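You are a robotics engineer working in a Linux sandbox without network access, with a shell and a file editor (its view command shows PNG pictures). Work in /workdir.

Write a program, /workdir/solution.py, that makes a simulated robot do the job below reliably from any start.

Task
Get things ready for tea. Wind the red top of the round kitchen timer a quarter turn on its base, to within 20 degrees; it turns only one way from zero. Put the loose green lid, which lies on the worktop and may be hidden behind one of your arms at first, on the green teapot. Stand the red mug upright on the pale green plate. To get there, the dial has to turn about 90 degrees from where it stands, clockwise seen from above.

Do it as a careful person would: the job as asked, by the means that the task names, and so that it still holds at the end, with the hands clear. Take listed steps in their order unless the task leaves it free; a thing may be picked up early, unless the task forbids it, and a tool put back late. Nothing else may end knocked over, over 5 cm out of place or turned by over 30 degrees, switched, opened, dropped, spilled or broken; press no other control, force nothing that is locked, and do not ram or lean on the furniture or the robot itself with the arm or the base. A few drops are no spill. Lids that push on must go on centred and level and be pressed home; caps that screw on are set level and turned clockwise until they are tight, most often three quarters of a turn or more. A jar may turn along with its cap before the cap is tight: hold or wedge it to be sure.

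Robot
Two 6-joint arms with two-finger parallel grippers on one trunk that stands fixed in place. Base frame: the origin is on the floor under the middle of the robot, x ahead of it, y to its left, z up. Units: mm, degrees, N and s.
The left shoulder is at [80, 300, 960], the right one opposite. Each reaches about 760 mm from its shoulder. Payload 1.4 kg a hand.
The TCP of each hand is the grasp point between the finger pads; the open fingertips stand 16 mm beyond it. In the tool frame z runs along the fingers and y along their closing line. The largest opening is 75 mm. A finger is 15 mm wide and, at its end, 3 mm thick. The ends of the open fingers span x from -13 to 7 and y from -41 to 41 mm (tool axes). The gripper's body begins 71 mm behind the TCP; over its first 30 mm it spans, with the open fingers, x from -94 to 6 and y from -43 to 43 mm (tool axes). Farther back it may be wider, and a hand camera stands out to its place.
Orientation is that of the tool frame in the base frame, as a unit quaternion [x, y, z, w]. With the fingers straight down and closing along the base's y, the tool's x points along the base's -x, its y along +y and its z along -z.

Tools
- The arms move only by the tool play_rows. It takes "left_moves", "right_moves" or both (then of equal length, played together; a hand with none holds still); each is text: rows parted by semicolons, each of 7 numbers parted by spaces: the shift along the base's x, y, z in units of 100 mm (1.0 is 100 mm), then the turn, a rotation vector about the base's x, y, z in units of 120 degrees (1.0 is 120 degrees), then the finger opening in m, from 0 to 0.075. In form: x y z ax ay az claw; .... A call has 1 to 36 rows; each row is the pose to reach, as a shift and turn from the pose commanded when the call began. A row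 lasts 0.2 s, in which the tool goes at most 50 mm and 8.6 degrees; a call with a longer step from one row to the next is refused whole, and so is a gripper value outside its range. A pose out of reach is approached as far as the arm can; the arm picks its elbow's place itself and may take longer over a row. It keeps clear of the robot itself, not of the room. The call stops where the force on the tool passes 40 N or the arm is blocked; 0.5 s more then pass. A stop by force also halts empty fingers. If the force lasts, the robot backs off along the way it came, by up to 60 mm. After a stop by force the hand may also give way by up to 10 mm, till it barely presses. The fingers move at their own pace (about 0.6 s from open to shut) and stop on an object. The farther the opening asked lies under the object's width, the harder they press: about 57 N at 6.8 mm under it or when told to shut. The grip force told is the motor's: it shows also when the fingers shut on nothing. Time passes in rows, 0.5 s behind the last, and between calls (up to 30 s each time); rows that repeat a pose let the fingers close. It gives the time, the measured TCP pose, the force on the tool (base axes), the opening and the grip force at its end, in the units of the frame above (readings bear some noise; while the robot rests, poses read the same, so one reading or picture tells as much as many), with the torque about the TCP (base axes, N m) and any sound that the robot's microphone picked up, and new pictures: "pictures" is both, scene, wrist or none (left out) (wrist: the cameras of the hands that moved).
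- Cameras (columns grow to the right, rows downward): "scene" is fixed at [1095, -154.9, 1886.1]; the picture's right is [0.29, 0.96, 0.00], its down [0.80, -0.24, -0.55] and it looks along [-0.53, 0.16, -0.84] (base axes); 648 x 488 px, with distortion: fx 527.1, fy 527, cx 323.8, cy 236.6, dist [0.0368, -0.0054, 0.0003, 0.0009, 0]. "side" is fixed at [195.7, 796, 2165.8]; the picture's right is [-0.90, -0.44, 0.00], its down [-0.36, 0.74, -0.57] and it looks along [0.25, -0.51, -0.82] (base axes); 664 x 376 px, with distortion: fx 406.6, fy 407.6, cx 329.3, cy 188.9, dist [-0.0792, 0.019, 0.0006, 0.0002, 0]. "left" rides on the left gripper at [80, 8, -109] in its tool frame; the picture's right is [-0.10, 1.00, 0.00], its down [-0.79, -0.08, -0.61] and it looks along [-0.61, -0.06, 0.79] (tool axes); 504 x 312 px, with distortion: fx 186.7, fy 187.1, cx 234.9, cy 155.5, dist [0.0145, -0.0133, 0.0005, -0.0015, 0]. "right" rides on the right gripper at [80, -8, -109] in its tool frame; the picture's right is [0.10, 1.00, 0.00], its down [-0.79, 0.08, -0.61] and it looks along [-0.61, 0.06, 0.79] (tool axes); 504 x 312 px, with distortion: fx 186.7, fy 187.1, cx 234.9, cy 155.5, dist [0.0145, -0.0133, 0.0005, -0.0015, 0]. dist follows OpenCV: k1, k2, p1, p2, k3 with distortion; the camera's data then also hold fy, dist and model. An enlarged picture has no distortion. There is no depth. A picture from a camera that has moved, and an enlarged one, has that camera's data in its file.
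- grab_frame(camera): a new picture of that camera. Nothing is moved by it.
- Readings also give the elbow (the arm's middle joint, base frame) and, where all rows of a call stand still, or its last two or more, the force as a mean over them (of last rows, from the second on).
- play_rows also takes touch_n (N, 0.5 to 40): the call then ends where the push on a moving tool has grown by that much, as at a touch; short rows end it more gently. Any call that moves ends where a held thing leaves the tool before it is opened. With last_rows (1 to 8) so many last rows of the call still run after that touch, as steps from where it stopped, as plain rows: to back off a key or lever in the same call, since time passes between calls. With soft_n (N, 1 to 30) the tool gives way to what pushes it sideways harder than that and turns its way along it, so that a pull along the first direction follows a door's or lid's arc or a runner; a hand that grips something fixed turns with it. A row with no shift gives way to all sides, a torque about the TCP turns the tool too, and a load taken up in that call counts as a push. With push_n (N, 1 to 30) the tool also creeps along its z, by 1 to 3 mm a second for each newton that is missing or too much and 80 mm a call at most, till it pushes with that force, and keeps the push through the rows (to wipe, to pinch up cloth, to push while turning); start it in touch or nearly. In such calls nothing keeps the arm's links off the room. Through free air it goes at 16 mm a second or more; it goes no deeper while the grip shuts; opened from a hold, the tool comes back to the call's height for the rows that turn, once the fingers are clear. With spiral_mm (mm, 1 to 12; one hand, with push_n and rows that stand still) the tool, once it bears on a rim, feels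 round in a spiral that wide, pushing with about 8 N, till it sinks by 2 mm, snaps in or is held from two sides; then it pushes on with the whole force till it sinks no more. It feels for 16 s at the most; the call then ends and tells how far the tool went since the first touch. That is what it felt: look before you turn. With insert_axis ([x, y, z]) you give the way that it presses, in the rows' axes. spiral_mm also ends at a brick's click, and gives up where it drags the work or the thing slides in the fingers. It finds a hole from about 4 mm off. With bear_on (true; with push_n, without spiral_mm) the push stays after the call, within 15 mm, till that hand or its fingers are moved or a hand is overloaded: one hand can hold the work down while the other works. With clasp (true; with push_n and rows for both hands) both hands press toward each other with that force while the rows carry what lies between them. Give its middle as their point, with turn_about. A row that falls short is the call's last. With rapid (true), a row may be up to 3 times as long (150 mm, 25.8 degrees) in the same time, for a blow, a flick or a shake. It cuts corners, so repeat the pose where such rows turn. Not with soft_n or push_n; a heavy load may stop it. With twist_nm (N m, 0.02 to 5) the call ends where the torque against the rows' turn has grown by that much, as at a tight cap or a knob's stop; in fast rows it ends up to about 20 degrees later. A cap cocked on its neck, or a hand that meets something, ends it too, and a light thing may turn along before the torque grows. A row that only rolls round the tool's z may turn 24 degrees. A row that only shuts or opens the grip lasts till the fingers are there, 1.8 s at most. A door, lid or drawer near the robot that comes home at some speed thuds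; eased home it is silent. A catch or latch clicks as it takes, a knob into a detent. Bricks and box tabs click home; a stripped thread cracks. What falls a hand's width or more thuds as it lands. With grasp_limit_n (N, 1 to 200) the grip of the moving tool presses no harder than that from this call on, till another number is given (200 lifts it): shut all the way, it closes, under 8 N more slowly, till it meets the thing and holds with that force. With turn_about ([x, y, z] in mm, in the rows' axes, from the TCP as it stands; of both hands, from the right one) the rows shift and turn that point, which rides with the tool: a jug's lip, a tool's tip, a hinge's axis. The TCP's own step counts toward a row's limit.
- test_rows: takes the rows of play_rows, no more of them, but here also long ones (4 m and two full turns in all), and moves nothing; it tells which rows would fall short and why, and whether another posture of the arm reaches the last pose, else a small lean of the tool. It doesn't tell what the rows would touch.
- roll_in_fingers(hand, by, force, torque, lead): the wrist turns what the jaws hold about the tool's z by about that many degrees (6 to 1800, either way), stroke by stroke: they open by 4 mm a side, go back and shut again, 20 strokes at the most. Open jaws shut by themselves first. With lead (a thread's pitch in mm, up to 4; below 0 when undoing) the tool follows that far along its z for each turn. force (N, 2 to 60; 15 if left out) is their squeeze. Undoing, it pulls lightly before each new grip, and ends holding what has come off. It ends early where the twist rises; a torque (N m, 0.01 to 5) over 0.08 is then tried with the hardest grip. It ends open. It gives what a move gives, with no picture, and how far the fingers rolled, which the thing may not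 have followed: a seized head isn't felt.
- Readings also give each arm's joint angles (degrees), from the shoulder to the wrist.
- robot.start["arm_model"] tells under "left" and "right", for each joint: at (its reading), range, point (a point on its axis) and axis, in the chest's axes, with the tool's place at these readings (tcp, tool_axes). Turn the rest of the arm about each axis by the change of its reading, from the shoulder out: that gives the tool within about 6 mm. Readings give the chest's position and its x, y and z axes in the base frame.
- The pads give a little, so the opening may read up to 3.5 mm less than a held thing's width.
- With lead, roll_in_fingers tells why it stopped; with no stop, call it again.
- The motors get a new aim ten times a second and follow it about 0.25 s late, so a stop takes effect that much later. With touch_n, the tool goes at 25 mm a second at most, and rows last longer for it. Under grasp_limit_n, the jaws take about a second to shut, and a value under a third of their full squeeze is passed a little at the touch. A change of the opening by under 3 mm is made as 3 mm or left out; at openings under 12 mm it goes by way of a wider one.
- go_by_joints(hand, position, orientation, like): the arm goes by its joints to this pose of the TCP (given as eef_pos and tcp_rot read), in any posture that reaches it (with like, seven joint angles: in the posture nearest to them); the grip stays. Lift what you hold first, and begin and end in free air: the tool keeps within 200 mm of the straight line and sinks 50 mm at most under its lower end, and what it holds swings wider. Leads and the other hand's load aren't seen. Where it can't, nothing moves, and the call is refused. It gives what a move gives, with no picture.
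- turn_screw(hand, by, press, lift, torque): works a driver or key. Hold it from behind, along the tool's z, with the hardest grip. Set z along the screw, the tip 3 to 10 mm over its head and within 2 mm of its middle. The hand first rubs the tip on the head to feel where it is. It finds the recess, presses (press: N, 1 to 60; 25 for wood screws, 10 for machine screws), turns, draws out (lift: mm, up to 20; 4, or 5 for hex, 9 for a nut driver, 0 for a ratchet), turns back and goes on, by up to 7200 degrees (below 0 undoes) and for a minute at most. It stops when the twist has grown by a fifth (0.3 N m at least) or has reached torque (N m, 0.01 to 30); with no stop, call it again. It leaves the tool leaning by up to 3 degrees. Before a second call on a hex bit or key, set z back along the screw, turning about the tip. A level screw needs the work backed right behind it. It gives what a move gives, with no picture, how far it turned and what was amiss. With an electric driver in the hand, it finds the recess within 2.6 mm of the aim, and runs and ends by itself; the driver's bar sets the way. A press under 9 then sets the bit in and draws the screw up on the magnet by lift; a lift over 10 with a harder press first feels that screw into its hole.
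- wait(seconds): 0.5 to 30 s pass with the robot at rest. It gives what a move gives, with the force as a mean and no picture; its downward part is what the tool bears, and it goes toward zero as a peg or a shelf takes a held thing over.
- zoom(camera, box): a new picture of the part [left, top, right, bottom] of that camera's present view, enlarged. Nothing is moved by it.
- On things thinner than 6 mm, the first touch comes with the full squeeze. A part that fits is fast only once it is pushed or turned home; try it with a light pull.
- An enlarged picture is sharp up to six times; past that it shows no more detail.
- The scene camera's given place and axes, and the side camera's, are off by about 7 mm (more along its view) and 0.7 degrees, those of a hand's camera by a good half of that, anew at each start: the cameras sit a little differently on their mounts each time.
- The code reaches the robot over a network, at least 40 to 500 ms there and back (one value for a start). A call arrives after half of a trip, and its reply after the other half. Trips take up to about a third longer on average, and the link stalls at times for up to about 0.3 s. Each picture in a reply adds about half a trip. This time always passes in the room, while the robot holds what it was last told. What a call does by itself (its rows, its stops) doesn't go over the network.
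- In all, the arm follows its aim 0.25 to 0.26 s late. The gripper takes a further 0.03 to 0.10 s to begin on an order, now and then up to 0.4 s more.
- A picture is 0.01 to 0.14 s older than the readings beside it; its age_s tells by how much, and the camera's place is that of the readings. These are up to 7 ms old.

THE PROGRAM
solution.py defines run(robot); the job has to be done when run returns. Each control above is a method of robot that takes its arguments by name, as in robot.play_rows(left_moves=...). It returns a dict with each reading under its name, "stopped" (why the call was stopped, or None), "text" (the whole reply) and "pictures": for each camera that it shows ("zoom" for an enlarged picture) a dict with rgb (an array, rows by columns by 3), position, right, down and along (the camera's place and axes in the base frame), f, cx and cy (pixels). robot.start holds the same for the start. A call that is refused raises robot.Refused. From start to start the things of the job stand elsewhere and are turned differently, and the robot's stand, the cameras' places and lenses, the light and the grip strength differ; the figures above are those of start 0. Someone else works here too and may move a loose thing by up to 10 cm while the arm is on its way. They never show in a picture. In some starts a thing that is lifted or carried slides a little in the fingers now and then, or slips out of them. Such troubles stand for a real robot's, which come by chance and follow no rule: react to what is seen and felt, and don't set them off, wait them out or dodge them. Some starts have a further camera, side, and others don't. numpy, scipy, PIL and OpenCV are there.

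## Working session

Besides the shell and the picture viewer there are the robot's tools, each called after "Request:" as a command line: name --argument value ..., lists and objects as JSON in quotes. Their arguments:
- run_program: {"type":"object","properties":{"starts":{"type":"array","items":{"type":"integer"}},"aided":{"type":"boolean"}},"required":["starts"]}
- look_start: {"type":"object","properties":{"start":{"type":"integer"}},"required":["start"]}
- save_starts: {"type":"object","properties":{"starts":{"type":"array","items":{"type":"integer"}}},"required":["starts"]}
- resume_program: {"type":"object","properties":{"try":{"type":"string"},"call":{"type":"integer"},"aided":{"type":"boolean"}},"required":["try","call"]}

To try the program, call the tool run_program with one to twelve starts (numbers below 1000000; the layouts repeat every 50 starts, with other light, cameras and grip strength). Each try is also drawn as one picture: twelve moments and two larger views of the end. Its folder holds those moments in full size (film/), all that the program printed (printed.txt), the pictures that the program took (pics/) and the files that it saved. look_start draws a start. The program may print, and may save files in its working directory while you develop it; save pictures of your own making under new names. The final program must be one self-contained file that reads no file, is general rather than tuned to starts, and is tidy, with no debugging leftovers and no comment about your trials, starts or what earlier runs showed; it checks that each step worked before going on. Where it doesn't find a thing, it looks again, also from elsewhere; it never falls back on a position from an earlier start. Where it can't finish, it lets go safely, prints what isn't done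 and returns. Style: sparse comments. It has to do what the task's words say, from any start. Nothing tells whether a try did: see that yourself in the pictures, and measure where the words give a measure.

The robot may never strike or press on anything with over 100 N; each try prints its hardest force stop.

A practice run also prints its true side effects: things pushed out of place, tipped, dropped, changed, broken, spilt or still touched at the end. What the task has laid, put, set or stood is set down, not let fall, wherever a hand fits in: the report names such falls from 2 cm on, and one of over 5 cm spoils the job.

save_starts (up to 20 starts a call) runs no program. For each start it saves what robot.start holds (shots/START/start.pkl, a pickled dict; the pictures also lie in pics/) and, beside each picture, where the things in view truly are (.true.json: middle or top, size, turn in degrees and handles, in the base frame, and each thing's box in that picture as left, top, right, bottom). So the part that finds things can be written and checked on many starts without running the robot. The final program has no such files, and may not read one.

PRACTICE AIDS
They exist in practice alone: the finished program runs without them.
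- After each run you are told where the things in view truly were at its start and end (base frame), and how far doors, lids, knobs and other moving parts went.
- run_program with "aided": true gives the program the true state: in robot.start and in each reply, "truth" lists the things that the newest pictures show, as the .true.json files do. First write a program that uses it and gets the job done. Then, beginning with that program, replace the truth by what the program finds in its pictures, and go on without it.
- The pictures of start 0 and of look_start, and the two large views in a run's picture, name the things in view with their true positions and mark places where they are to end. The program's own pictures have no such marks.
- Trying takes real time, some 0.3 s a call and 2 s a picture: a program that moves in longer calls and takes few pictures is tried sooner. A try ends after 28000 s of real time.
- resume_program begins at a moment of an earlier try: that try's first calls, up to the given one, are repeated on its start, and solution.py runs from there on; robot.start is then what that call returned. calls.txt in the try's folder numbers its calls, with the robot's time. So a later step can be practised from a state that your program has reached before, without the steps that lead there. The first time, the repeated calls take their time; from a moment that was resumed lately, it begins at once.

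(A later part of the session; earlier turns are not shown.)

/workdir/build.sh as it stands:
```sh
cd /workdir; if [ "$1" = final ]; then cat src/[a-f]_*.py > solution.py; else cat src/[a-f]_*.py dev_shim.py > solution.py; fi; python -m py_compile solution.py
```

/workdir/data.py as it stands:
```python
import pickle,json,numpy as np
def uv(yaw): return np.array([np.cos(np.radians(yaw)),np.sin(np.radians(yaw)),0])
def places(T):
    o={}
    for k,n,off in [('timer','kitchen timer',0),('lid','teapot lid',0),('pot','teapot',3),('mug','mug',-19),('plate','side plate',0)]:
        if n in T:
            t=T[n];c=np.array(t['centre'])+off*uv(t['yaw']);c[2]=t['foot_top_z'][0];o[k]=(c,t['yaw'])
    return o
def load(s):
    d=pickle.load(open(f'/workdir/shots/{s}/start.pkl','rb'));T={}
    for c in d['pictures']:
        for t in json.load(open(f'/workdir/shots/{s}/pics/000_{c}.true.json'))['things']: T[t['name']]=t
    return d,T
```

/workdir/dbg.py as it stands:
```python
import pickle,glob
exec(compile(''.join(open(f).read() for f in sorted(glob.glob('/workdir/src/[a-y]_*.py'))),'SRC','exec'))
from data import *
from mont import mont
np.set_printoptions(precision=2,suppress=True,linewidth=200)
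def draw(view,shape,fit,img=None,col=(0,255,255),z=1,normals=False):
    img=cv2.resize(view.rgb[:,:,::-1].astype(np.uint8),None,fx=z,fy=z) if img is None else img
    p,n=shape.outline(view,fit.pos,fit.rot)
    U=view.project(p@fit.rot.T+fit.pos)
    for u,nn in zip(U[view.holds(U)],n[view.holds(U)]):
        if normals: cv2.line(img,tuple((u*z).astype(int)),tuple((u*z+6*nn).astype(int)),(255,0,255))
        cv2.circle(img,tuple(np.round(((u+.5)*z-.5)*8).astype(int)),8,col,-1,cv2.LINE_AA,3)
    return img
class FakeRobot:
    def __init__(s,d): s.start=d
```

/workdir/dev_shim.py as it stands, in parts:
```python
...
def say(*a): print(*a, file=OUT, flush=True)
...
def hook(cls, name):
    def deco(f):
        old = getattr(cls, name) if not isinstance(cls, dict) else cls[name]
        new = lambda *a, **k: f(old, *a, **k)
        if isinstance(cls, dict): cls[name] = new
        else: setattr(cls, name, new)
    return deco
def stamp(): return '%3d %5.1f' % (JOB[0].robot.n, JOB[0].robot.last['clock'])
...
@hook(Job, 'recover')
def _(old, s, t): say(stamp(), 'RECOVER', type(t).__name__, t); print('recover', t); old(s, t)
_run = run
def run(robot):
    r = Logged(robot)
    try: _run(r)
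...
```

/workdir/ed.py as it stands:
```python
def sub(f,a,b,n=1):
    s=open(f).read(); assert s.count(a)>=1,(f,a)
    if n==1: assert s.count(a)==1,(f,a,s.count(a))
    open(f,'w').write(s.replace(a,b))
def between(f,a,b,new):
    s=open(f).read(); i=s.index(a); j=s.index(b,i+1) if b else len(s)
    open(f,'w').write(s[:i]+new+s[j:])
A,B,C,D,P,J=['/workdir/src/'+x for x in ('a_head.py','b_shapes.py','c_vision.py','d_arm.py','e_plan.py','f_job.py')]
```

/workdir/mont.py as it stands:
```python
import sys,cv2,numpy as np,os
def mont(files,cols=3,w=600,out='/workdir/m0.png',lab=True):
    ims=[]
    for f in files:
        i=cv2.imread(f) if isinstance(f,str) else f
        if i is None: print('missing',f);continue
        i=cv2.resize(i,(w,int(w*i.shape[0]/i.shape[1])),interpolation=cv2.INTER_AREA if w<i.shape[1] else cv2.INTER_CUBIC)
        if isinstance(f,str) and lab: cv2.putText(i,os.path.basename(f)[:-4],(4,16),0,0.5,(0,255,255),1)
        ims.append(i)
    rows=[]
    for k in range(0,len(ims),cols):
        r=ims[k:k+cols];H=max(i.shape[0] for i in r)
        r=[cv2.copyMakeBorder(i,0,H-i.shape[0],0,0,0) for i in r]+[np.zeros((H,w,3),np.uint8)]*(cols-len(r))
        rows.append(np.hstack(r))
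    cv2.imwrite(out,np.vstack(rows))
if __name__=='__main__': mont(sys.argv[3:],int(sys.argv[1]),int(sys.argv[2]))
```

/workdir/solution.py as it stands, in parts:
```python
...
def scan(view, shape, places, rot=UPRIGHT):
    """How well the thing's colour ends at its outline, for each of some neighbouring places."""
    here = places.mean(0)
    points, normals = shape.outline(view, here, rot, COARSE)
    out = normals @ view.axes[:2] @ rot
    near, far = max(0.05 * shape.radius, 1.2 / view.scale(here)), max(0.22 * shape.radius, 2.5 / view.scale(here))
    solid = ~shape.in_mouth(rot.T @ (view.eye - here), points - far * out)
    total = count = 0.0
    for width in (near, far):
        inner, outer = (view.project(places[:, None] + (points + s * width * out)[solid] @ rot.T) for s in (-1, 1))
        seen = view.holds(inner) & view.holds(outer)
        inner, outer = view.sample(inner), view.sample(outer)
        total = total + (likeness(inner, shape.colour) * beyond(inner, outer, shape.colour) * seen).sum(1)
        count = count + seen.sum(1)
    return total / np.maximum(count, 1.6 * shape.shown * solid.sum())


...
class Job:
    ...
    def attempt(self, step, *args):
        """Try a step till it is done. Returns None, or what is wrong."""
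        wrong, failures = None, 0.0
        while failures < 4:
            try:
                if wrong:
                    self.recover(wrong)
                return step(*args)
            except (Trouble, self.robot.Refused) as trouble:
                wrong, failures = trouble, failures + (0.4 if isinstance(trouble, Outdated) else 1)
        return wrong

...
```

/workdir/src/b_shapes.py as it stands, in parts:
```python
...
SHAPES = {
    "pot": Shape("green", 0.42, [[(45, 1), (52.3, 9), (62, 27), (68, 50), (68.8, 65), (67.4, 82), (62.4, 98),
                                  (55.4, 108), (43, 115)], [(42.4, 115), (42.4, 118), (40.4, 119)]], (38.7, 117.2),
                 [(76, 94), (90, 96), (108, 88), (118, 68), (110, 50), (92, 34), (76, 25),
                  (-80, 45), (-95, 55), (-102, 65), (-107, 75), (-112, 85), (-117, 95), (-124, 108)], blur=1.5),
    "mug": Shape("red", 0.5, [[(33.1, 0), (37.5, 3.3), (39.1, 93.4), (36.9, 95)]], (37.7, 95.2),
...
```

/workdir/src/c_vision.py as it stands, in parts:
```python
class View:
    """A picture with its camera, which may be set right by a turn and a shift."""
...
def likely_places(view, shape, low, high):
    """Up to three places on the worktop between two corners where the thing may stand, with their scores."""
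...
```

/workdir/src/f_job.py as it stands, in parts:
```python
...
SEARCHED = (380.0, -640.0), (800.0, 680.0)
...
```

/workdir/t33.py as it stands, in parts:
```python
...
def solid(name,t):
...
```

Request:
run_program --starts '[50,52,53,56,59,62,68,69,71,75]' --aided true

```text
start 50: the program ran to its end; ended at 114 s after 73 calls; force stops 0; side effects: none; picture: runs/035_start50/film.png
truly, at the start (base frame, mm): dial middle [573.0, 76.0, 948.0], turned to 0.0 degrees (shut 0.0, open 355.0); teapot lid middle [663.0, -386.0, 920.0], turned -42.0 degrees; teapot middle [596.0, -163.0, 959.0], turned -17.0 degrees; mug middle [669.0, 229.0, 947.0], turned -91.0 degrees; side plate middle [624.0, 443.0, 910.0], turned -79.0 degrees; kitchen timer middle [573.0, 76.0, 917.0], turned -14.0 degrees; sponge middle [825.0, -207.0, 914.0]
truly, at the end (base frame, mm): dial middle [573.0, 76.0, 948.0], turned to 0.0 degrees (shut 0.0, open 355.0); teapot lid middle [597.0, -164.0, 1029.0], turned -24.0 degrees; teapot middle [596.0, -163.0, 959.0], turned -17.0 degrees; mug middle [669.0, 229.0, 947.0], turned -91.0 degrees; side plate middle [624.0, 443.0, 910.0], turned -79.0 degrees; kitchen timer middle [573.0, 76.0, 917.0], turned -14.0 degrees
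truly, parts that move: dial turns from 0 (shut) to 355 (open) degrees: 0 at the start, 0 to 0 on the way, 0 at the end
recover the right arm stopped: stopped in row 6 (right hand): the held thing left the tool; the commanded pose is now the measured one
recover the right arm stopped: stopped in row 4 (right hand): the held thing left the tool; the commanded pose is now the measured one

start 52: the program crashed; ended at 68 s after 55 calls; force stops 0; side effects: teapot lid was dropped, not set down; picture: runs/035_start52/film.png
truly, at the start (base frame, mm): dial middle [536.0, 157.0, 948.0], turned to 0.0 degrees (shut 0.0, open 355.0); teapot lid middle [664.0, -357.0, 920.0], turned -98.0 degrees; teapot middle [637.0, -90.0, 959.0], turned 110.0 degrees; mug middle [655.0, 222.0, 947.0], turned 93.0 degrees; side plate middle [580.0, 471.0, 910.0], turned 163.0 degrees; kitchen timer middle [536.0, 157.0, 917.0], turned 28.0 degrees
truly, at the end (base frame, mm): dial middle [536.0, 157.0, 948.0], turned to 0.0 degrees (shut 0.0, open 355.0); teapot lid middle [745.0, -601.0, 932.0], turned 166.0 degrees; teapot middle [637.0, -90.0, 959.0], turned 110.0 degrees; mug middle [655.0, 222.0, 947.0], turned 93.0 degrees; side plate middle [580.0, 471.0, 910.0], turned 163.0 degrees; kitchen timer middle [536.0, 157.0, 917.0], turned 28.0 degrees
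truly, parts that move: dial turns from 0 (shut) to 355 (open) degrees: 0 at the start, 0 to 0 on the way, 0 at the end
drop at 60 height 150
landed [ 745. -601.  912.] yaw 166.0 tilt 119
recover dropped
Traceback (most recent call last):
  File "solution.py", line 1498, in run
    try: _run(r)
         ~~~~^^^
  File "solution.py", line 1399, in run
    wrong[words] = job.attempt(*steps[words])
                   ~~~~~~~~~~~^^^^^^^^^^^^^^^
  File "solution.py", line 1343, in attempt
    return step(*args)
  File "solution.py", line 1442, in <lambda>
    new = lambda *a, **k: f(old, *a, **k)
                          ~^^^^^^^^^^^^^^
  File "solution.py", line 1526, in _
    if name==DROP: old(s,name)
                   ~~~^^^^^^^^
  File "solution.py", line 1311, in move_onto
    self.find(name, base)
    ~~~~~~~~~^^^^^^^^^^^^
  File "solution.py", line 1061, in find
    self.survey(arm.camera)
    ~~~~~~~~~~~^^^^^^^^^^^^
  File "solution.py", line 1041, in survey
    for place, score in likely_places(view, shape, *((old.pos[:2] - 125, old.pos[:2] + 125) if old else SEARCHED)):
                        ~~~~~~~~~~~~~^^^^^^^^^^^^^^^^^^^^^^^^^^^^^^^^^^^^^^^^^^^^^^^^^^^^^^^^^^^^^^^^^^^^^^^^^^^^^
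  File "solution.py", line 331, in likely_places
    scores.append(scan(view, shape, tile))
                  ~~~~^^^^^^^^^^^^^^^^^^^
  File "solution.py", line 316, in scan
    inner, outer = view.sample(inner), view.sample(outer)
                   ~~~~~~~~~~~^^^^^^^
  File "solution.py", line 221, in sample
    return cv2.remap(image, px[..., 0], px[..., 1], cv2.INTER_LINEAR, borderMode=cv2.BORDER_REPLICATE)
           ~~~~~~~~~^^^^^^^^^^^^^^^^^^^^^^^^^^^^^^^^^^^^^^^^^^^^^^^^^^^^^^^^^^^^^^^^^^^^^^^^^^^^^^^^^^
cv2.error: OpenCV(4.12.0) /io/opencv/modules/imgproc/src/imgwarp.cpp:1703: error: (-215:Assertion failed) !_map1.empty() in function 'remap'

start 53: the program ran to its end; ended at 443 s after 245 calls; force stops 0; side effects: teapot lid was dropped, not set down; picture: runs/035_start53/film.png
truly, at the start (base frame, mm): dial middle [536.0, -22.0, 948.0], turned to 0.0 degrees (shut 0.0, open 355.0); teapot lid middle [629.0, -451.0, 920.0], turned -88.0 degrees; teapot middle [558.0, -215.0, 959.0], turned -143.0 degrees; mug middle [664.0, 183.0, 947.0], turned -85.0 degrees; side plate middle [589.0, 430.0, 910.0], turned 23.0 degrees; kitchen timer middle [536.0, -22.0, 917.0], turned -119.0 degrees
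truly, at the end (base frame, mm): dial middle [536.0, -22.0, 948.0], turned to 0.0 degrees (shut 0.0, open 355.0); teapot lid middle [558.0, -209.0, 1006.0], turned 1.0 degrees; teapot middle [558.0, -215.0, 959.0], turned -143.0 degrees; mug middle [664.0, 183.0, 947.0], turned -85.0 degrees; side plate middle [589.0, 430.0, 910.0], turned 23.0 degrees; kitchen timer middle [536.0, -22.0, 917.0], turned -119.0 degrees
truly, parts that move: dial turns from 0 (shut) to 355 (open) degrees: 0 at the start, 0 to 0 on the way, 0 at the end
drop at 22 height 154
landed [ 559. -207.  986.] yaw 2.0 tilt 175
recover dropped
recover the fingers missed the lid
recover the lid keeps moving
recover the fingers missed the lid
recover the lid keeps moving
recover the lid keeps moving
recover the lid keeps moving
recover the lid keeps moving
recover the lid keeps moving
recover the lid keeps moving
recover the lid keeps moving
recover the lid keeps moving
recover the lid keeps moving
recover the lid keeps moving
recover the lid keeps moving
recover the lid has left the fingers
Not done: the lid is not on the teapot: the fingers missed the lid

start 56: the program crashed; ended at 53 s after 57 calls; force stops 0; side effects: teapot lid was dropped, not set down; picture: runs/035_start56/film.png
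truly, at the start (base frame, mm): dial middle [493.0, 153.0, 948.0], turned to 0.0 degrees (shut 0.0, open 355.0); teapot lid middle [645.0, -409.0, 920.0], turned -85.0 degrees; teapot middle [627.0, -169.0, 959.0], turned 74.0 degrees; mug middle [625.0, 160.0, 947.0], turned 20.0 degrees; side plate middle [585.0, 446.0, 910.0], turned -55.0 degrees; kitchen timer middle [493.0, 153.0, 917.0], turned 135.0 degrees
truly, at the end (base frame, mm): dial middle [493.0, 153.0, 948.0], turned to 0.0 degrees (shut 0.0, open 355.0); teapot lid middle [754.0, -296.0, 917.0], turned -101.0 degrees; teapot middle [627.0, -169.0, 959.0], turned 74.0 degrees; mug middle [625.0, 160.0, 947.0], turned 20.0 degrees; side plate middle [585.0, 446.0, 910.0], turned -55.0 degrees; kitchen timer middle [493.0, 153.0, 917.0], turned 135.0 degrees
truly, parts that move: dial turns from 0 (shut) to 355 (open) degrees: 0 at the start, 0 to 0 on the way, 0 at the end
drop at 37 height 146
landed [ 754. -296.  897.] yaw -101.0 tilt 147
recover dropped
Traceback (most recent call last):
  File "solution.py", line 1498, in run
    try: _run(r)
         ~~~~^^^
  File "solution.py", line 1399, in run
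    wrong[words] = job.attempt(*steps[words])
                   ~~~~~~~~~~~^^^^^^^^^^^^^^^
  File "solution.py", line 1343, in attempt
    return step(*args)
  File "solution.py", line 1442, in <lambda>
    new = lambda *a, **k: f(old, *a, **k)
                          ~^^^^^^^^^^^^^^
  File "solution.py", line 1526, in _
    if name==DROP: old(s,name)
                   ~~~^^^^^^^^
  File "solution.py", line 1311, in move_onto
    self.find(name, base)
    ~~~~~~~~~^^^^^^^^^^^^
  File "solution.py", line 1061, in find
    self.survey(arm.camera)
    ~~~~~~~~~~~^^^^^^^^^^^^
  File "solution.py", line 1041, in survey
    for place, score in likely_places(view, shape, *((old.pos[:2] - 125, old.pos[:2] + 125) if old else SEARCHED)):
                        ~~~~~~~~~~~~~^^^^^^^^^^^^^^^^^^^^^^^^^^^^^^^^^^^^^^^^^^^^^^^^^^^^^^^^^^^^^^^^^^^^^^^^^^^^^
  File "solution.py", line 331, in likely_places
    scores.append(scan(view, shape, tile))
                  ~~~~^^^^^^^^^^^^^^^^^^^
  File "solution.py", line 316, in scan
    inner, outer = view.sample(inner), view.sample(outer)
                   ~~~~~~~~~~~^^^^^^^
  File "solution.py", line 221, in sample
    return cv2.remap(image, px[..., 0], px[..., 1], cv2.INTER_LINEAR, borderMode=cv2.BORDER_REPLICATE)
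           ~~~~~~~~~^^^^^^^^^^^^^^^^^^^^^^^^^^^^^^^^^^^^^^^^^^^^^^^^^^^^^^^^^^^^^^^^^^^^^^^^^^^^^^^^^^
cv2.error: OpenCV(4.12.0) /io/opencv/modules/imgproc/src/imgwarp.cpp:1703: error: (-215:Assertion failed) !_map1.empty() in function 'remap'

start 59: the program ran to its end; ended at 106 s after 64 calls; force stops 0; side effects: none; picture: runs/035_start59/film.png
truly, at the start (base frame, mm): dial middle [509.0, 15.0, 948.0], turned to 0.0 degrees (shut 0.0, open 355.0); teapot lid middle [651.0, -421.0, 920.0], turned -79.0 degrees; teapot middle [571.0, -217.0, 959.0], turned -152.0 degrees; mug middle [600.0, 204.0, 947.0], turned 113.0 degrees; side plate middle [595.0, 427.0, 910.0], turned -122.0 degrees; kitchen timer middle [509.0, 15.0, 917.0], turned 173.0 degrees
truly, at the end (base frame, mm): dial middle [509.0, 15.0, 948.0], turned to 0.0 degrees (shut 0.0, open 355.0); teapot lid middle [570.0, -218.0, 1029.0], turned -6.0 degrees; teapot middle [571.0, -217.0, 959.0], turned -152.0 degrees; mug middle [600.0, 204.0, 947.0], turned 113.0 degrees; side plate middle [595.0, 427.0, 910.0], turned -122.0 degrees; kitchen timer middle [509.0, 15.0, 917.0], turned 173.0 degrees
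truly, parts that move: dial turns from 0 (shut) to 355 (open) degrees: 0 at the start, 0 to 0 on the way, 0 at the end
drop at 100 height 143
landed [ 601. -515.  900.] yaw -36.0 tilt 0
recover dropped

start 62: the program ran to its end; ended at 109 s after 77 calls; force stops 0; side effects: none; picture: runs/035_start62/film.png
truly, at the start (base frame, mm): dial middle [530.0, 35.0, 948.0], turned to 0.0 degrees (shut 0.0, open 355.0); teapot lid middle [642.0, -400.0, 920.0], turned 166.0 degrees; teapot middle [617.0, -160.0, 959.0], turned -47.0 degrees; mug middle [537.0, 209.0, 947.0], turned -53.0 degrees; side plate middle [557.0, 439.0, 910.0], turned -42.0 degrees; kitchen timer middle [530.0, 35.0, 917.0], turned -17.0 degrees
truly, at the end (base frame, mm): dial middle [530.0, 35.0, 948.0], turned to 0.0 degrees (shut 0.0, open 355.0); teapot lid middle [618.0, -162.0, 1029.0], turned 169.0 degrees; teapot middle [617.0, -160.0, 959.0], turned -47.0 degrees; mug middle [537.0, 209.0, 947.0], turned -53.0 degrees; side plate middle [557.0, 439.0, 910.0], turned -42.0 degrees; kitchen timer middle [530.0, 35.0, 917.0], turned -17.0 degrees
truly, parts that move: dial turns from 0 (shut) to 355 (open) degrees: 0 at the start, 0 to 0 on the way, 0 at the end
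drop at 37 height 146
landed [ 610. -271.  900.] yaw -147.0 tilt 0
recover dropped

start 68: the program crashed; ended at 61 s after 55 calls; force stops 0; side effects: teapot lid was dropped, not set down; picture: runs/035_start68/film.png
truly, at the start (base frame, mm): dial middle [543.0, 6.0, 948.0], turned to 0.0 degrees (shut 0.0, open 355.0); teapot lid middle [645.0, -390.0, 920.0], turned -90.0 degrees; teapot middle [582.0, -188.0, 959.0], turned -104.0 degrees; mug middle [598.0, 231.0, 947.0], turned -176.0 degrees; side plate middle [559.0, 517.0, 910.0], turned 98.0 degrees; kitchen timer middle [543.0, 6.0, 917.0], turned 154.0 degrees
truly, at the end (base frame, mm): dial middle [543.0, 6.0, 948.0], turned to 0.0 degrees (shut 0.0, open 355.0); teapot lid middle [717.0, -398.0, 922.0], turned 125.0 degrees; teapot middle [582.0, -188.0, 959.0], turned -104.0 degrees; mug middle [598.0, 231.0, 947.0], turned -176.0 degrees; side plate middle [559.0, 517.0, 910.0], turned 98.0 degrees; kitchen timer middle [543.0, 6.0, 917.0], turned 154.0 degrees
truly, parts that move: dial turns from 0 (shut) to 355 (open) degrees: 0 at the start, 0 to 0 on the way, 0 at the end
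drop at 61 height 143
landed [ 717. -398.  902.] yaw 125.0 tilt 140
recover dropped
Traceback (most recent call last):
  File "solution.py", line 1498, in run
    try: _run(r)
         ~~~~^^^
  File "solution.py", line 1399, in run
    wrong[words] = job.attempt(*steps[words])
                   ~~~~~~~~~~~^^^^^^^^^^^^^^^
  File "solution.py", line 1343, in attempt
    return step(*args)
  File "solution.py", line 1442, in <lambda>
    new = lambda *a, **k: f(old, *a, **k)
                          ~^^^^^^^^^^^^^^
  File "solution.py", line 1526, in _
    if name==DROP: old(s,name)
                   ~~~^^^^^^^^
  File "solution.py", line 1311, in move_onto
    self.find(name, base)
    ~~~~~~~~~^^^^^^^^^^^^
  File "solution.py", line 1061, in find
    self.survey(arm.camera)
    ~~~~~~~~~~~^^^^^^^^^^^^
  File "solution.py", line 1041, in survey
    for place, score in likely_places(view, shape, *((old.pos[:2] - 125, old.pos[:2] + 125) if old else SEARCHED)):
                        ~~~~~~~~~~~~~^^^^^^^^^^^^^^^^^^^^^^^^^^^^^^^^^^^^^^^^^^^^^^^^^^^^^^^^^^^^^^^^^^^^^^^^^^^^^
  File "solution.py", line 331, in likely_places
    scores.append(scan(view, shape, tile))
                  ~~~~^^^^^^^^^^^^^^^^^^^
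  File "solution.py", line 316, in scan
    inner, outer = view.sample(inner), view.sample(outer)
                   ~~~~~~~~~~~^^^^^^^
  File "solution.py", line 221, in sample
    return cv2.remap(image, px[..., 0], px[..., 1], cv2.INTER_LINEAR, borderMode=cv2.BORDER_REPLICATE)
           ~~~~~~~~~^^^^^^^^^^^^^^^^^^^^^^^^^^^^^^^^^^^^^^^^^^^^^^^^^^^^^^^^^^^^^^^^^^^^^^^^^^^^^^^^^^
cv2.error: OpenCV(4.12.0) /io/opencv/modules/imgproc/src/imgwarp.cpp:1703: error: (-215:Assertion failed) !_map1.empty() in function 'remap'

start 69: the program crashed; ended at 52 s after 53 calls; force stops 0; side effects: teapot lid broken; teapot lid was dropped, not set down; picture: runs/035_start69/film.png
truly, at the start (base frame, mm): dial middle [495.0, 25.0, 948.0], turned to 0.0 degrees (shut 0.0, open 355.0); teapot lid middle [626.0, -394.0, 920.0], turned -172.0 degrees; teapot middle [570.0, -195.0, 959.0], turned -87.0 degrees; mug middle [542.0, 158.0, 947.0], turned 56.0 degrees; side plate middle [557.0, 392.0, 910.0], turned -61.0 degrees; kitchen timer middle [495.0, 25.0, 917.0], turned 164.0 degrees
truly, at the end (base frame, mm): dial middle [495.0, 25.0, 948.0], turned to 0.0 degrees (shut 0.0, open 355.0); teapot lid middle [8087.0, -9899.0, -60000.0], turned 76.0 degrees; teapot middle [570.0, -195.0, 959.0], turned -87.0 degrees; mug middle [542.0, 158.0, 947.0], turned 56.0 degrees; side plate middle [557.0, 392.0, 910.0], turned -61.0 degrees; kitchen timer middle [495.0, 25.0, 917.0], turned 164.0 degrees
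truly, parts that move: dial turns from 0 (shut) to 355 (open) degrees: 0 at the start, 0 to 0 on the way, 0 at the end
drop at 96 height 154
landed [  8087.  -9899. -60020.] yaw 76.0 tilt 92
recover dropped
Traceback (most recent call last):
  File "solution.py", line 1498, in run
    try: _run(r)
         ~~~~^^^
  File "solution.py", line 1399, in run
    wrong[words] = job.attempt(*steps[words])
                   ~~~~~~~~~~~^^^^^^^^^^^^^^^
  File "solution.py", line 1343, in attempt
    return step(*args)
  File "solution.py", line 1442, in <lambda>
    new = lambda *a, **k: f(old, *a, **k)
                          ~^^^^^^^^^^^^^^
  File "solution.py", line 1526, in _
    if name==DROP: old(s,name)
                   ~~~^^^^^^^^
  File "solution.py", line 1311, in move_onto
    self.find(name, base)
    ~~~~~~~~~^^^^^^^^^^^^
  File "solution.py", line 1061, in find
    self.survey(arm.camera)
    ~~~~~~~~~~~^^^^^^^^^^^^
  File "solution.py", line 1041, in survey
    for place, score in likely_places(view, shape, *((old.pos[:2] - 125, old.pos[:2] + 125) if old else SEARCHED)):
                        ~~~~~~~~~~~~~^^^^^^^^^^^^^^^^^^^^^^^^^^^^^^^^^^^^^^^^^^^^^^^^^^^^^^^^^^^^^^^^^^^^^^^^^^^^^
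  File "solution.py", line 331, in likely_places
    scores.append(scan(view, shape, tile))
                  ~~~~^^^^^^^^^^^^^^^^^^^
  File "solution.py", line 316, in scan
    inner, outer = view.sample(inner), view.sample(outer)
                   ~~~~~~~~~~~^^^^^^^
  File "solution.py", line 221, in sample
    return cv2.remap(image, px[..., 0], px[..., 1], cv2.INTER_LINEAR, borderMode=cv2.BORDER_REPLICATE)
           ~~~~~~~~~^^^^^^^^^^^^^^^^^^^^^^^^^^^^^^^^^^^^^^^^^^^^^^^^^^^^^^^^^^^^^^^^^^^^^^^^^^^^^^^^^^
cv2.error: OpenCV(4.12.0) /io/opencv/modules/imgproc/src/imgwarp.cpp:1703: error: (-215:Assertion failed) !_map1.empty() in function 'remap'

start 71: the program crashed; ended at 58 s after 52 calls; force stops 0; side effects: teapot lid was dropped, not set down; picture: runs/035_start71/film.png
truly, at the start (base frame, mm): dial middle [600.0, 145.0, 948.0], turned to 0.0 degrees (shut 0.0, open 355.0); teapot lid middle [657.0, -327.0, 920.0], turned -104.0 degrees; teapot middle [620.0, -103.0, 959.0], turned 97.0 degrees; mug middle [601.0, 263.0, 947.0], turned 132.0 degrees; side plate middle [624.0, 476.0, 910.0], turned -106.0 degrees; kitchen timer middle [600.0, 145.0, 917.0], turned 3.0 degrees
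truly, at the end (base frame, mm): dial middle [600.0, 145.0, 948.0], turned to 0.0 degrees (shut 0.0, open 355.0); teapot lid middle [528.0, -258.0, 922.0], turned -25.0 degrees; teapot middle [621.0, -102.0, 959.0], turned 97.0 degrees; mug middle [601.0, 263.0, 947.0], turned 132.0 degrees; side plate middle [624.0, 476.0, 910.0], turned -106.0 degrees; kitchen timer middle [600.0, 145.0, 917.0], turned 3.0 degrees
truly, parts that move: dial turns from 0 (shut) to 355 (open) degrees: 0 at the start, 0 to 0 on the way, 0 at the end
drop at 61 height 146
landed [ 502. -274.  902.] yaw 68.0 tilt 138
recover dropped
Traceback (most recent call last):
  File "solution.py", line 1498, in run
    try: _run(r)
         ~~~~^^^
  File "solution.py", line 1399, in run
    wrong[words] = job.attempt(*steps[words])
                   ~~~~~~~~~~~^^^^^^^^^^^^^^^
  File "solution.py", line 1343, in attempt
    return step(*args)
  File "solution.py", line 1442, in <lambda>
    new = lambda *a, **k: f(old, *a, **k)
                          ~^^^^^^^^^^^^^^
  File "solution.py", line 1526, in _
    if name==DROP: old(s,name)
                   ~~~^^^^^^^^
  File "solution.py", line 1311, in move_onto
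    self.find(name, base)
    ~~~~~~~~~^^^^^^^^^^^^
  File "solution.py", line 1061, in find
    self.survey(arm.camera)
    ~~~~~~~~~~~^^^^^^^^^^^^
  File "solution.py", line 1041, in survey
    for place, score in likely_places(view, shape, *((old.pos[:2] - 125, old.pos[:2] + 125) if old else SEARCHED)):
                        ~~~~~~~~~~~~~^^^^^^^^^^^^^^^^^^^^^^^^^^^^^^^^^^^^^^^^^^^^^^^^^^^^^^^^^^^^^^^^^^^^^^^^^^^^^
  File "solution.py", line 331, in likely_places
    scores.append(scan(view, shape, tile))
                  ~~~~^^^^^^^^^^^^^^^^^^^
  File "solution.py", line 316, in scan
    inner, outer = view.sample(inner), view.sample(outer)
                   ~~~~~~~~~~~^^^^^^^
  File "solution.py", line 221, in sample
    return cv2.remap(image, px[..., 0], px[..., 1], cv2.INTER_LINEAR, borderMode=cv2.BORDER_REPLICATE)
           ~~~~~~~~~^^^^^^^^^^^^^^^^^^^^^^^^^^^^^^^^^^^^^^^^^^^^^^^^^^^^^^^^^^^^^^^^^^^^^^^^^^^^^^^^^^
cv2.error: OpenCV(4.12.0) /io/opencv/modules/imgproc/src/imgwarp.cpp:1703: error: (-215:Assertion failed) !_map1.empty() in function 'remap'

start 75: the program ran to its end; ended at 221 s after 132 calls; force stops 0; side effects: teapot lid was dropped, not set down; picture: runs/035_start75/film.png
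truly, at the start (base frame, mm): dial middle [524.0, 50.0, 948.0], turned to 0.0 degrees (shut 0.0, open 355.0); teapot lid middle [639.0, -373.0, 920.0], turned -179.0 degrees; teapot middle [578.0, -180.0, 959.0], turned 176.0 degrees; mug middle [625.0, 184.0, 947.0], turned -146.0 degrees; side plate middle [587.0, 415.0, 910.0], turned 166.0 degrees; kitchen timer middle [524.0, 50.0, 917.0], turned 126.0 degrees
truly, at the end (base frame, mm): dial middle [524.0, 50.0, 948.0], turned to 0.0 degrees (shut 0.0, open 355.0); teapot lid middle [592.0, -359.0, 920.0], turned 173.0 degrees; teapot middle [578.0, -180.0, 959.0], turned 176.0 degrees; mug middle [625.0, 184.0, 947.0], turned -146.0 degrees; side plate middle [587.0, 415.0, 910.0], turned 166.0 degrees; kitchen timer middle [524.0, 50.0, 917.0], turned 126.0 degrees
truly, parts that move: dial turns from 0 (shut) to 355 (open) degrees: 0 at the start, 0 to 0 on the way, 0 at the end
drop at 62 height 143
landed [ 591. -359.  900.] yaw 174.0 tilt 180
recover dropped
recover the fingers missed the lid
recover the fingers missed the lid
recover the lid has left the fingers
recover the fingers missed the lid
recover the fingers missed the lid
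recover the fingers missed the lid
recover the lid has left the fingers
Not done: the lid is not on the teapot: the fingers missed the lid
```

```bash
cd /workdir && ls runs/035_start71/pics | tail -8; cat > t53.py <<'E'
from dbg import *
import json,time
from PIL import Image
for r in (52,56,68,69,71):
  for f in sorted(glob.glob(f'runs/035_start{r}/pics/*_right.png')+glob.glob(f'runs/035_start{r}/pics/*_left.png')):
    j=json.load(open(f[:-4]+'.json'));j['rgb']=np.array(Image.open(f).convert('RGB'));v=View(j)
    for n,sh in SHAPES.items():
        t=time.time()
        try: print(f[5:],n,[(p[:2].round().tolist(),round(float(s),2)) for p,s in likely_places(v,sh,*SEARCHED)],'%.1f'%(time.time()-t)) if '000_' not in f and n=='lid' else likely_places(v,sh,*SEARCHED)
        except Exception as e: print(f,n,'ERR',str(e)[:60])
E
python t53.py
```

```text
056_zoom.json
056_zoom.png
057_zoom.json
057_zoom.png
058_zoom.json
058_zoom.png
059_right.json
059_right.png
035_start52/pics/053_right.png lid [([760.0, 45.0], 0.44), ([715.0, -140.0], 0.38), ([725.0, 90.0], 0.36)] 0.3
runs/035_start52/pics/063_right.png pot ERR OpenCV(4.12.0) /io/opencv/modules/imgproc/src/imgwarp.cpp:17
runs/035_start52/pics/063_right.png lid ERR OpenCV(4.12.0) /io/opencv/modules/imgproc/src/imgwarp.cpp:17
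035_start56/pics/053_right.png lid [([740.0, -270.0], 0.54), ([650.0, -210.0], 0.43), ([785.0, -285.0], 0.41)] 0.3
runs/035_start56/pics/064_right.png pot ERR OpenCV(4.12.0) /io/opencv/modules/imgproc/src/imgwarp.cpp:17
runs/035_start56/pics/064_right.png lid ERR OpenCV(4.12.0) /io/opencv/modules/imgproc/src/imgwarp.cpp:17
035_start68/pics/053_right.png lid [([605.0, -275.0], 0.48), ([790.0, -140.0], 0.41), ([695.0, -220.0], 0.35)] 0.2
runs/035_start68/pics/063_right.png pot ERR OpenCV(4.12.0) /io/opencv/modules/imgproc/src/imgwarp.cpp:17
runs/035_start68/pics/063_right.png lid ERR OpenCV(4.12.0) /io/opencv/modules/imgproc/src/imgwarp.cpp:17
035_start69/pics/049_right.png lid [([755.0, -195.0], 0.35), ([700.0, -80.0], 0.34), ([600.0, -195.0], 0.33)] 0.3
runs/035_start69/pics/059_right.png pot ERR OpenCV(4.12.0) /io/opencv/modules/imgproc/src/imgwarp.cpp:17
runs/035_start69/pics/059_right.png lid ERR OpenCV(4.12.0) /io/opencv/modules/imgproc/src/imgwarp.cpp:17
035_start71/pics/049_right.png lid [([740.0, -145.0], 0.46), ([585.0, -240.0], 0.3), ([680.0, -90.0], 0.3)] 0.3
runs/035_start71/pics/059_right.png pot ERR OpenCV(4.12.0) /io/opencv/modules/imgproc/src/imgwarp.cpp:17
runs/035_start71/pics/059_right.png lid ERR OpenCV(4.12.0) /io/opencv/modules/imgproc/src/imgwarp.cpp:17
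```

```bash
cd /workdir && python - <<'E'
from ed import *
sub(C,'''    total = count = 0.0
    for width in (near, far):
''','''    total, count = np.zeros((2, len(places)))
    for width in (near, far) if solid.any() else ():
''')
sub(C,"return total / np.maximum(count, 1.6 * shape.shown * solid.sum())","return total / np.maximum(count, 1.6 * shape.shown * solid.sum() + 1e-6)")
sub(J,"except (Trouble, self.robot.Refused) as trouble:","except Exception as trouble:  # also a refused call or a failed fit must not leave a thing in the hand")
sub('dev_shim.py',"def _(old, s, t): say(stamp(), 'RECOVER', type(t).__name__, t); print('recover', t); old(s, t)","""def _(old, s, t):
    say(stamp(), 'RECOVER', type(t).__name__, t); print('recover', str(t)[:70])
    if not isinstance(t, Trouble): say(*traceback.format_exception(t)); print('BUG', type(t))
    old(s, t)""")
E
python t53.py | grep -c ERR
cat > hide_shim.py <<'E'
def which(s): return ['lid','mug','timer','pot','plate','lid'][int(abs(s.robot.start['left_eef_pos'][0]*1000+s.robot.start['right_eef_pos'][2]*770))%6]
@hook(Job,'confirm')
def _(old,s,camera,name,place):
    return None if camera is s.scene and name==which(s) else old(s,camera,name,place)
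@hook(Job,'prepare')
def _(old,s): print('hidden',which(s)); old(s)
E
sh build.sh; cat hide_shim.py >> solution.py
```

```text
0
```

Request:
run_program --starts '[70,73,74,76,78,80,81,82]' --aided true

```text
start 70: the program ran to its end; ended at 239 s after 127 calls; force stops 0; side effects: none; picture: runs/036_start70/film.png
truly, at the start (base frame, mm): dial middle [625.0, 31.0, 948.0], turned to 0.0 degrees (shut 0.0, open 355.0); teapot lid middle [637.0, -375.0, 920.0], turned 175.0 degrees; teapot middle [585.0, -176.0, 959.0], turned -90.0 degrees; mug middle [655.0, 191.0, 947.0], turned 46.0 degrees; side plate middle [614.0, 404.0, 910.0], turned 172.0 degrees; kitchen timer middle [625.0, 31.0, 917.0], turned -107.0 degrees; sponge middle [780.0, -241.0, 914.0]
truly, at the end (base frame, mm): dial middle [625.0, 31.0, 948.0], turned to 86.8 degrees (shut 0.0, open 355.0); teapot lid middle [587.0, -179.0, 1029.0], turned -179.0 degrees; teapot middle [585.0, -176.0, 959.0], turned -90.0 degrees; mug middle [616.0, 421.0, 954.0], turned 84.0 degrees; side plate middle [614.0, 404.0, 910.0], turned 172.0 degrees
truly, parts that move: dial turns from 0 (shut) to 355 (open) degrees: 0 at the start, 0 to 99.6 on the way, 86.8 at the end; spray rocker turns from 12 (shut) to 0 (open) degrees: 0 at the start, 0 to 0 on the way, 0 at the end; spray head slides from 0 (shut) to 150 (open) mm: -0 at the start, -0 to -0 on the way, -0 at the end; pause button slides from 3 (shut) to 0 (open) mm: -0 at the start, -0 to -0 on the way, -0 at the end; tap spout turns from -29 (shut) to 75 (open) degrees: -29.3 at the start, -29.3 to -29.3 on the way, -29.3 at the end; toaster browning dial turns from 0 (shut) to 250 (open) degrees: 100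 at the start, 100 to 100 on the way, 100 at the end
hidden plate

start 73: the program ran to its end; ended at 217 s after 127 calls; force stops 0; side effects: none; picture: runs/036_start73/film.png
truly, at the start (base frame, mm): dial middle [611.0, 69.0, 948.0], turned to 0.0 degrees (shut 0.0, open 355.0); teapot lid middle [681.0, -329.0, 920.0], turned 87.0 degrees; teapot middle [624.0, -122.0, 959.0], turned -93.0 degrees; mug middle [635.0, 258.0, 947.0], turned -132.0 degrees; side plate middle [593.0, 479.0, 910.0], turned 0.0 degrees; kitchen timer middle [611.0, 69.0, 917.0], turned 31.0 degrees
truly, at the end (base frame, mm): dial middle [610.0, 68.0, 948.0], turned to 85.1 degrees (shut 0.0, open 355.0); teapot lid middle [626.0, -127.0, 1029.0], turned 114.0 degrees; teapot middle [624.0, -122.0, 959.0], turned -93.0 degrees; mug middle [582.0, 466.0, 954.0], turned -123.0 degrees; side plate middle [593.0, 479.0, 910.0], turned 0.0 degrees; kitchen timer middle [610.0, 68.0, 917.0], turned 30.0 degrees
truly, parts that move: dial turns from 0 (shut) to 355 (open) degrees: 0 at the start, 0 to 99.5 on the way, 85.1 at the end; spray rocker turns from 12 (shut) to 0 (open) degrees: 0 at the start, 0 to 0 on the way, 0 at the end; spray head slides from 0 (shut) to 150 (open) mm: -0 at the start, -0 to -0 on the way, -0 at the end; pause button slides from 3 (shut) to 0 (open) mm: -0 at the start, -0 to -0 on the way, -0 at the end
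hidden mug
recover the lid keeps moving

start 74: the program ran to its end; ended at 272 s after 152 calls; force stops 0; side effects: none; picture: runs/036_start74/film.png
truly, at the start (base frame, mm): dial middle [646.0, 121.0, 948.0], turned to 0.0 degrees (shut 0.0, open 355.0); teapot lid middle [645.0, -340.0, 920.0], turned -90.0 degrees; teapot middle [590.0, -144.0, 959.0], turned -95.0 degrees; mug middle [526.0, 264.0, 947.0], turned 107.0 degrees; side plate middle [557.0, 547.0, 910.0], turned -1.0 degrees; kitchen timer middle [646.0, 121.0, 917.0], turned 153.0 degrees
truly, at the end (base frame, mm): dial middle [648.0, 118.0, 948.0], turned to 84.6 degrees (shut 0.0, open 355.0); teapot lid middle [591.0, -146.0, 1029.0], turned -80.0 degrees; teapot middle [590.0, -144.0, 959.0], turned -95.0 degrees; mug middle [544.0, 560.0, 954.0], turned 133.0 degrees; side plate middle [557.0, 547.0, 910.0], turned -1.0 degrees
truly, parts that move: dial turns from 0 (shut) to 355 (open) degrees: 0 at the start, 0 to 97.9 on the way, 84.6 at the end; spray rocker turns from 12 (shut) to 0 (open) degrees: 0 at the start, 0 to 0 on the way, 0 at the end; spray head slides from 0 (shut) to 150 (open) mm: -0 at the start, -0 to -0 on the way, -0 at the end; pause button slides from 3 (shut) to 0 (open) mm: -0 at the start, -0 to -0 on the way, -0 at the end; toaster browning dial turns from 0 (shut) to 250 (open) degrees: 100 at the start, 100 to 100 on the way, 100 at the end
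hidden lid

start 76: the program ran to its end; ended at 214 s after 108 calls; force stops 0; side effects: none; picture: runs/036_start76/film.png
truly, at the start (base frame, mm): dial middle [607.0, 50.0, 948.0], turned to 0.0 degrees (shut 0.0, open 355.0); teapot lid middle [628.0, -385.0, 920.0], turned -13.0 degrees; teapot middle [596.0, -179.0, 959.0], turned -142.0 degrees; mug middle [558.0, 192.0, 947.0], turned -86.0 degrees; side plate middle [608.0, 430.0, 910.0], turned 137.0 degrees; kitchen timer middle [607.0, 50.0, 917.0], turned 93.0 degrees
truly, at the end (base frame, mm): dial middle [606.0, 52.0, 948.0], turned to 86.8 degrees (shut 0.0, open 355.0); teapot lid middle [593.0, -180.0, 1029.0], turned 8.0 degrees; teapot middle [596.0, -179.0, 959.0], turned -142.0 degrees; mug middle [617.0, 417.0, 954.0], turned -48.0 degrees; side plate middle [608.0, 430.0, 910.0], turned 137.0 degrees; kitchen timer middle [606.0, 52.0, 917.0], turned 91.0 degrees
truly, parts that move: dial turns from 0 (shut) to 355 (open) degrees: 0 at the start, 0 to 101 on the way, 86.8 at the end; spray rocker turns from 12 (shut) to 0 (open) degrees: 0 at the start, 0 to 0 on the way, 0 at the end; spray head slides from 0 (shut) to 150 (open) mm: -0 at the start, -0 to -0 on the way, -0 at the end; toaster browning dial turns from 0 (shut) to 250 (open) degrees: 100 at the start, 100 to 100 on the way, 100 at the end
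hidden lid
recover the mug keeps moving

start 78: the program ran to its end; ended at 235 s after 121 calls; force stops 0; side effects: none; picture: runs/036_start78/film.png
truly, at the start (base frame, mm): dial middle [494.0, 130.0, 948.0], turned to 0.0 degrees (shut 0.0, open 355.0); teapot lid middle [655.0, -372.0, 920.0], turned 107.0 degrees; teapot middle [589.0, -160.0, 959.0], turned 50.0 degrees; mug middle [620.0, 104.0, 947.0], turned 10.0 degrees; side plate middle [624.0, 450.0, 910.0], turned -174.0 degrees; kitchen timer middle [494.0, 130.0, 917.0], turned 52.0 degrees
truly, at the end (base frame, mm): dial middle [494.0, 131.0, 948.0], turned to 83.7 degrees (shut 0.0, open 355.0); teapot lid middle [590.0, -156.0, 1029.0], turned 125.0 degrees; teapot middle [589.0, -160.0, 959.0], turned 50.0 degrees; mug middle [634.0, 462.0, 954.0], turned 48.0 degrees; side plate middle [624.0, 450.0, 910.0], turned -174.0 degrees; kitchen timer middle [494.0, 131.0, 917.0], turned 51.0 degrees
truly, parts that move: dial turns from 0 (shut) to 355 (open) degrees: 0 at the start, 0 to 101 on the way, 83.7 at the end; spray rocker turns from 12 (shut) to 0 (open) degrees: 0 at the start, 0 to 0 on the way, 0 at the end; spray head slides from 0 (shut) to 150 (open) mm: -0 at the start, -0 to -0 on the way, -0 at the end; toaster browning dial turns from 0 (shut) to 250 (open) degrees: 100 at the start, 100 to 100 on the way, 100 at the end
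hidden mug
recover a pose is out of reach

start 80: the program ran to its end; ended at 190 s after 107 calls; force stops 0; side effects: none; picture: runs/036_start80/film.png
truly, at the start (base frame, mm): dial middle [494.0, 108.0, 948.0], turned to 0.0 degrees (shut 0.0, open 355.0); teapot lid middle [633.0, -368.0, 920.0], turned -57.0 degrees; teapot middle [587.0, -158.0, 959.0], turned 82.0 degrees; mug middle [554.0, 219.0, 947.0], turned -18.0 degrees; side plate middle [589.0, 487.0, 910.0], turned -11.0 degrees; kitchen timer middle [494.0, 108.0, 917.0], turned -101.0 degrees; sponge middle [825.0, -180.0, 914.0]
truly, at the end (base frame, mm): dial middle [493.0, 108.0, 948.0], turned to 87.8 degrees (shut 0.0, open 355.0); teapot lid middle [620.0, -100.0, 1029.0], turned -31.0 degrees; teapot middle [617.0, -105.0, 959.0], turned 83.0 degrees; mug middle [603.0, 496.0, 954.0], turned 20.0 degrees; side plate middle [589.0, 487.0, 910.0], turned -11.0 degrees; kitchen timer middle [493.0, 108.0, 917.0], turned -103.0 degrees
truly, parts that move: dial turns from 0 (shut) to 355 (open) degrees: 0 at the start, 0 to 99.4 on the way, 87.8 at the end; spray rocker turns from 12 (shut) to 0 (open) degrees: 0 at the start, 0 to 0 on the way, 0 at the end; spray head slides from 0 (shut) to 150 (open) mm: -0 at the start, -0 to -0 on the way, -0 at the end; toaster browning dial turns from 0 (shut) to 250 (open) degrees: 100 at the start, 100 to 100 on the way, 100 at the end; top drawer slides from 0 (shut) to 475 (open) mm: 0 at the start, 0 to 0 on the way, 0 at the end; toaster cancel button slides from 0 (shut) to 2 (open) mm: -0 at the start, -0 to -0 on the way, -0 at the end
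hidden plate
recover things keep moving

start 81: the program ran to its end; ended at 232 s after 132 calls; force stops 0; side effects: none; picture: runs/036_start81/film.png
truly, at the start (base frame, mm): dial middle [564.0, 141.0, 948.0], turned to 0.0 degrees (shut 0.0, open 355.0); teapot lid middle [710.0, -356.0, 920.0], turned 1.0 degrees; teapot middle [639.0, -113.0, 959.0], turned 147.0 degrees; mug middle [673.0, 204.0, 947.0], turned 95.0 degrees; side plate middle [634.0, 525.0, 910.0], turned 144.0 degrees; kitchen timer middle [564.0, 141.0, 917.0], turned -1.0 degrees
truly, at the end (base frame, mm): dial middle [564.0, 141.0, 948.0], turned to 83.0 degrees (shut 0.0, open 355.0); teapot lid middle [639.0, -111.0, 1029.0], turned 25.0 degrees; teapot middle [639.0, -113.0, 959.0], turned 147.0 degrees; mug middle [619.0, 534.0, 954.0], turned 138.0 degrees; side plate middle [634.0, 525.0, 910.0], turned 144.0 degrees; kitchen timer middle [564.0, 141.0, 917.0], turned -2.0 degrees
truly, parts that move: dial turns from 0 (shut) to 355 (open) degrees: 0 at the start, 0 to 100 on the way, 83 at the end; spray rocker turns from 12 (shut) to 0 (open) degrees: 0 at the start, 0 to 0 on the way, 0 at the end; spray head slides from 0 (shut) to 150 (open) mm: -0 at the start, -0 to -0 on the way, -0 at the end; pause button slides from 3 (shut) to 0 (open) mm: -0 at the start, -0 to -0 on the way, -0 at the end; strainer knob slides from 0 (shut) to 4 (open) mm: 0 at the start, 0 to 0 on the way, 0 at the end; toaster browning dial turns from 0 (shut) to 250 (open) degrees: 100 at the start, 100 to 100 on the way, 100 at the end
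hidden pot

start 82: the program ran to its end; ended at 271 s after 157 calls; force stops 0; side effects: none; picture: runs/036_start82/film.png
truly, at the start (base frame, mm): dial middle [643.0, 46.0, 948.0], turned to 0.0 degrees (shut 0.0, open 355.0); teapot lid middle [664.0, -398.0, 920.0], turned -179.0 degrees; teapot middle [584.0, -171.0, 959.0], turned 126.0 degrees; mug middle [512.0, 199.0, 947.0], turned -179.0 degrees; side plate middle [615.0, 410.0, 910.0], turned -76.0 degrees; kitchen timer middle [643.0, 46.0, 917.0], turned 23.0 degrees
truly, at the end (base frame, mm): dial middle [642.0, 50.0, 948.0], turned to 86.9 degrees (shut 0.0, open 355.0); teapot lid middle [582.0, -168.0, 1029.0], turned -161.0 degrees; teapot middle [584.0, -171.0, 959.0], turned 126.0 degrees; mug middle [599.0, 400.0, 954.0], turned -137.0 degrees; side plate middle [615.0, 410.0, 910.0], turned -76.0 degrees
truly, parts that move: dial turns from 0 (shut) to 355 (open) degrees: 0 at the start, 0 to 101.5 on the way, 86.9 at the end; spray rocker turns from 12 (shut) to 0 (open) degrees: 0 at the start, 0 to 0 on the way, 0 at the end; spray head slides from 0 (shut) to 150 (open) mm: -0 at the start, -0 to -0 on the way, -0 at the end; pause button slides from 3 (shut) to 0 (open) mm: -0 at the start, -0 to -0 on the way, -0 at the end; toaster browning dial turns from 0 (shut) to 250 (open) degrees: 100 at the start, 100 to 100 on the way, 100 at the end
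hidden lid
forget right
recover the mug keeps moving
```

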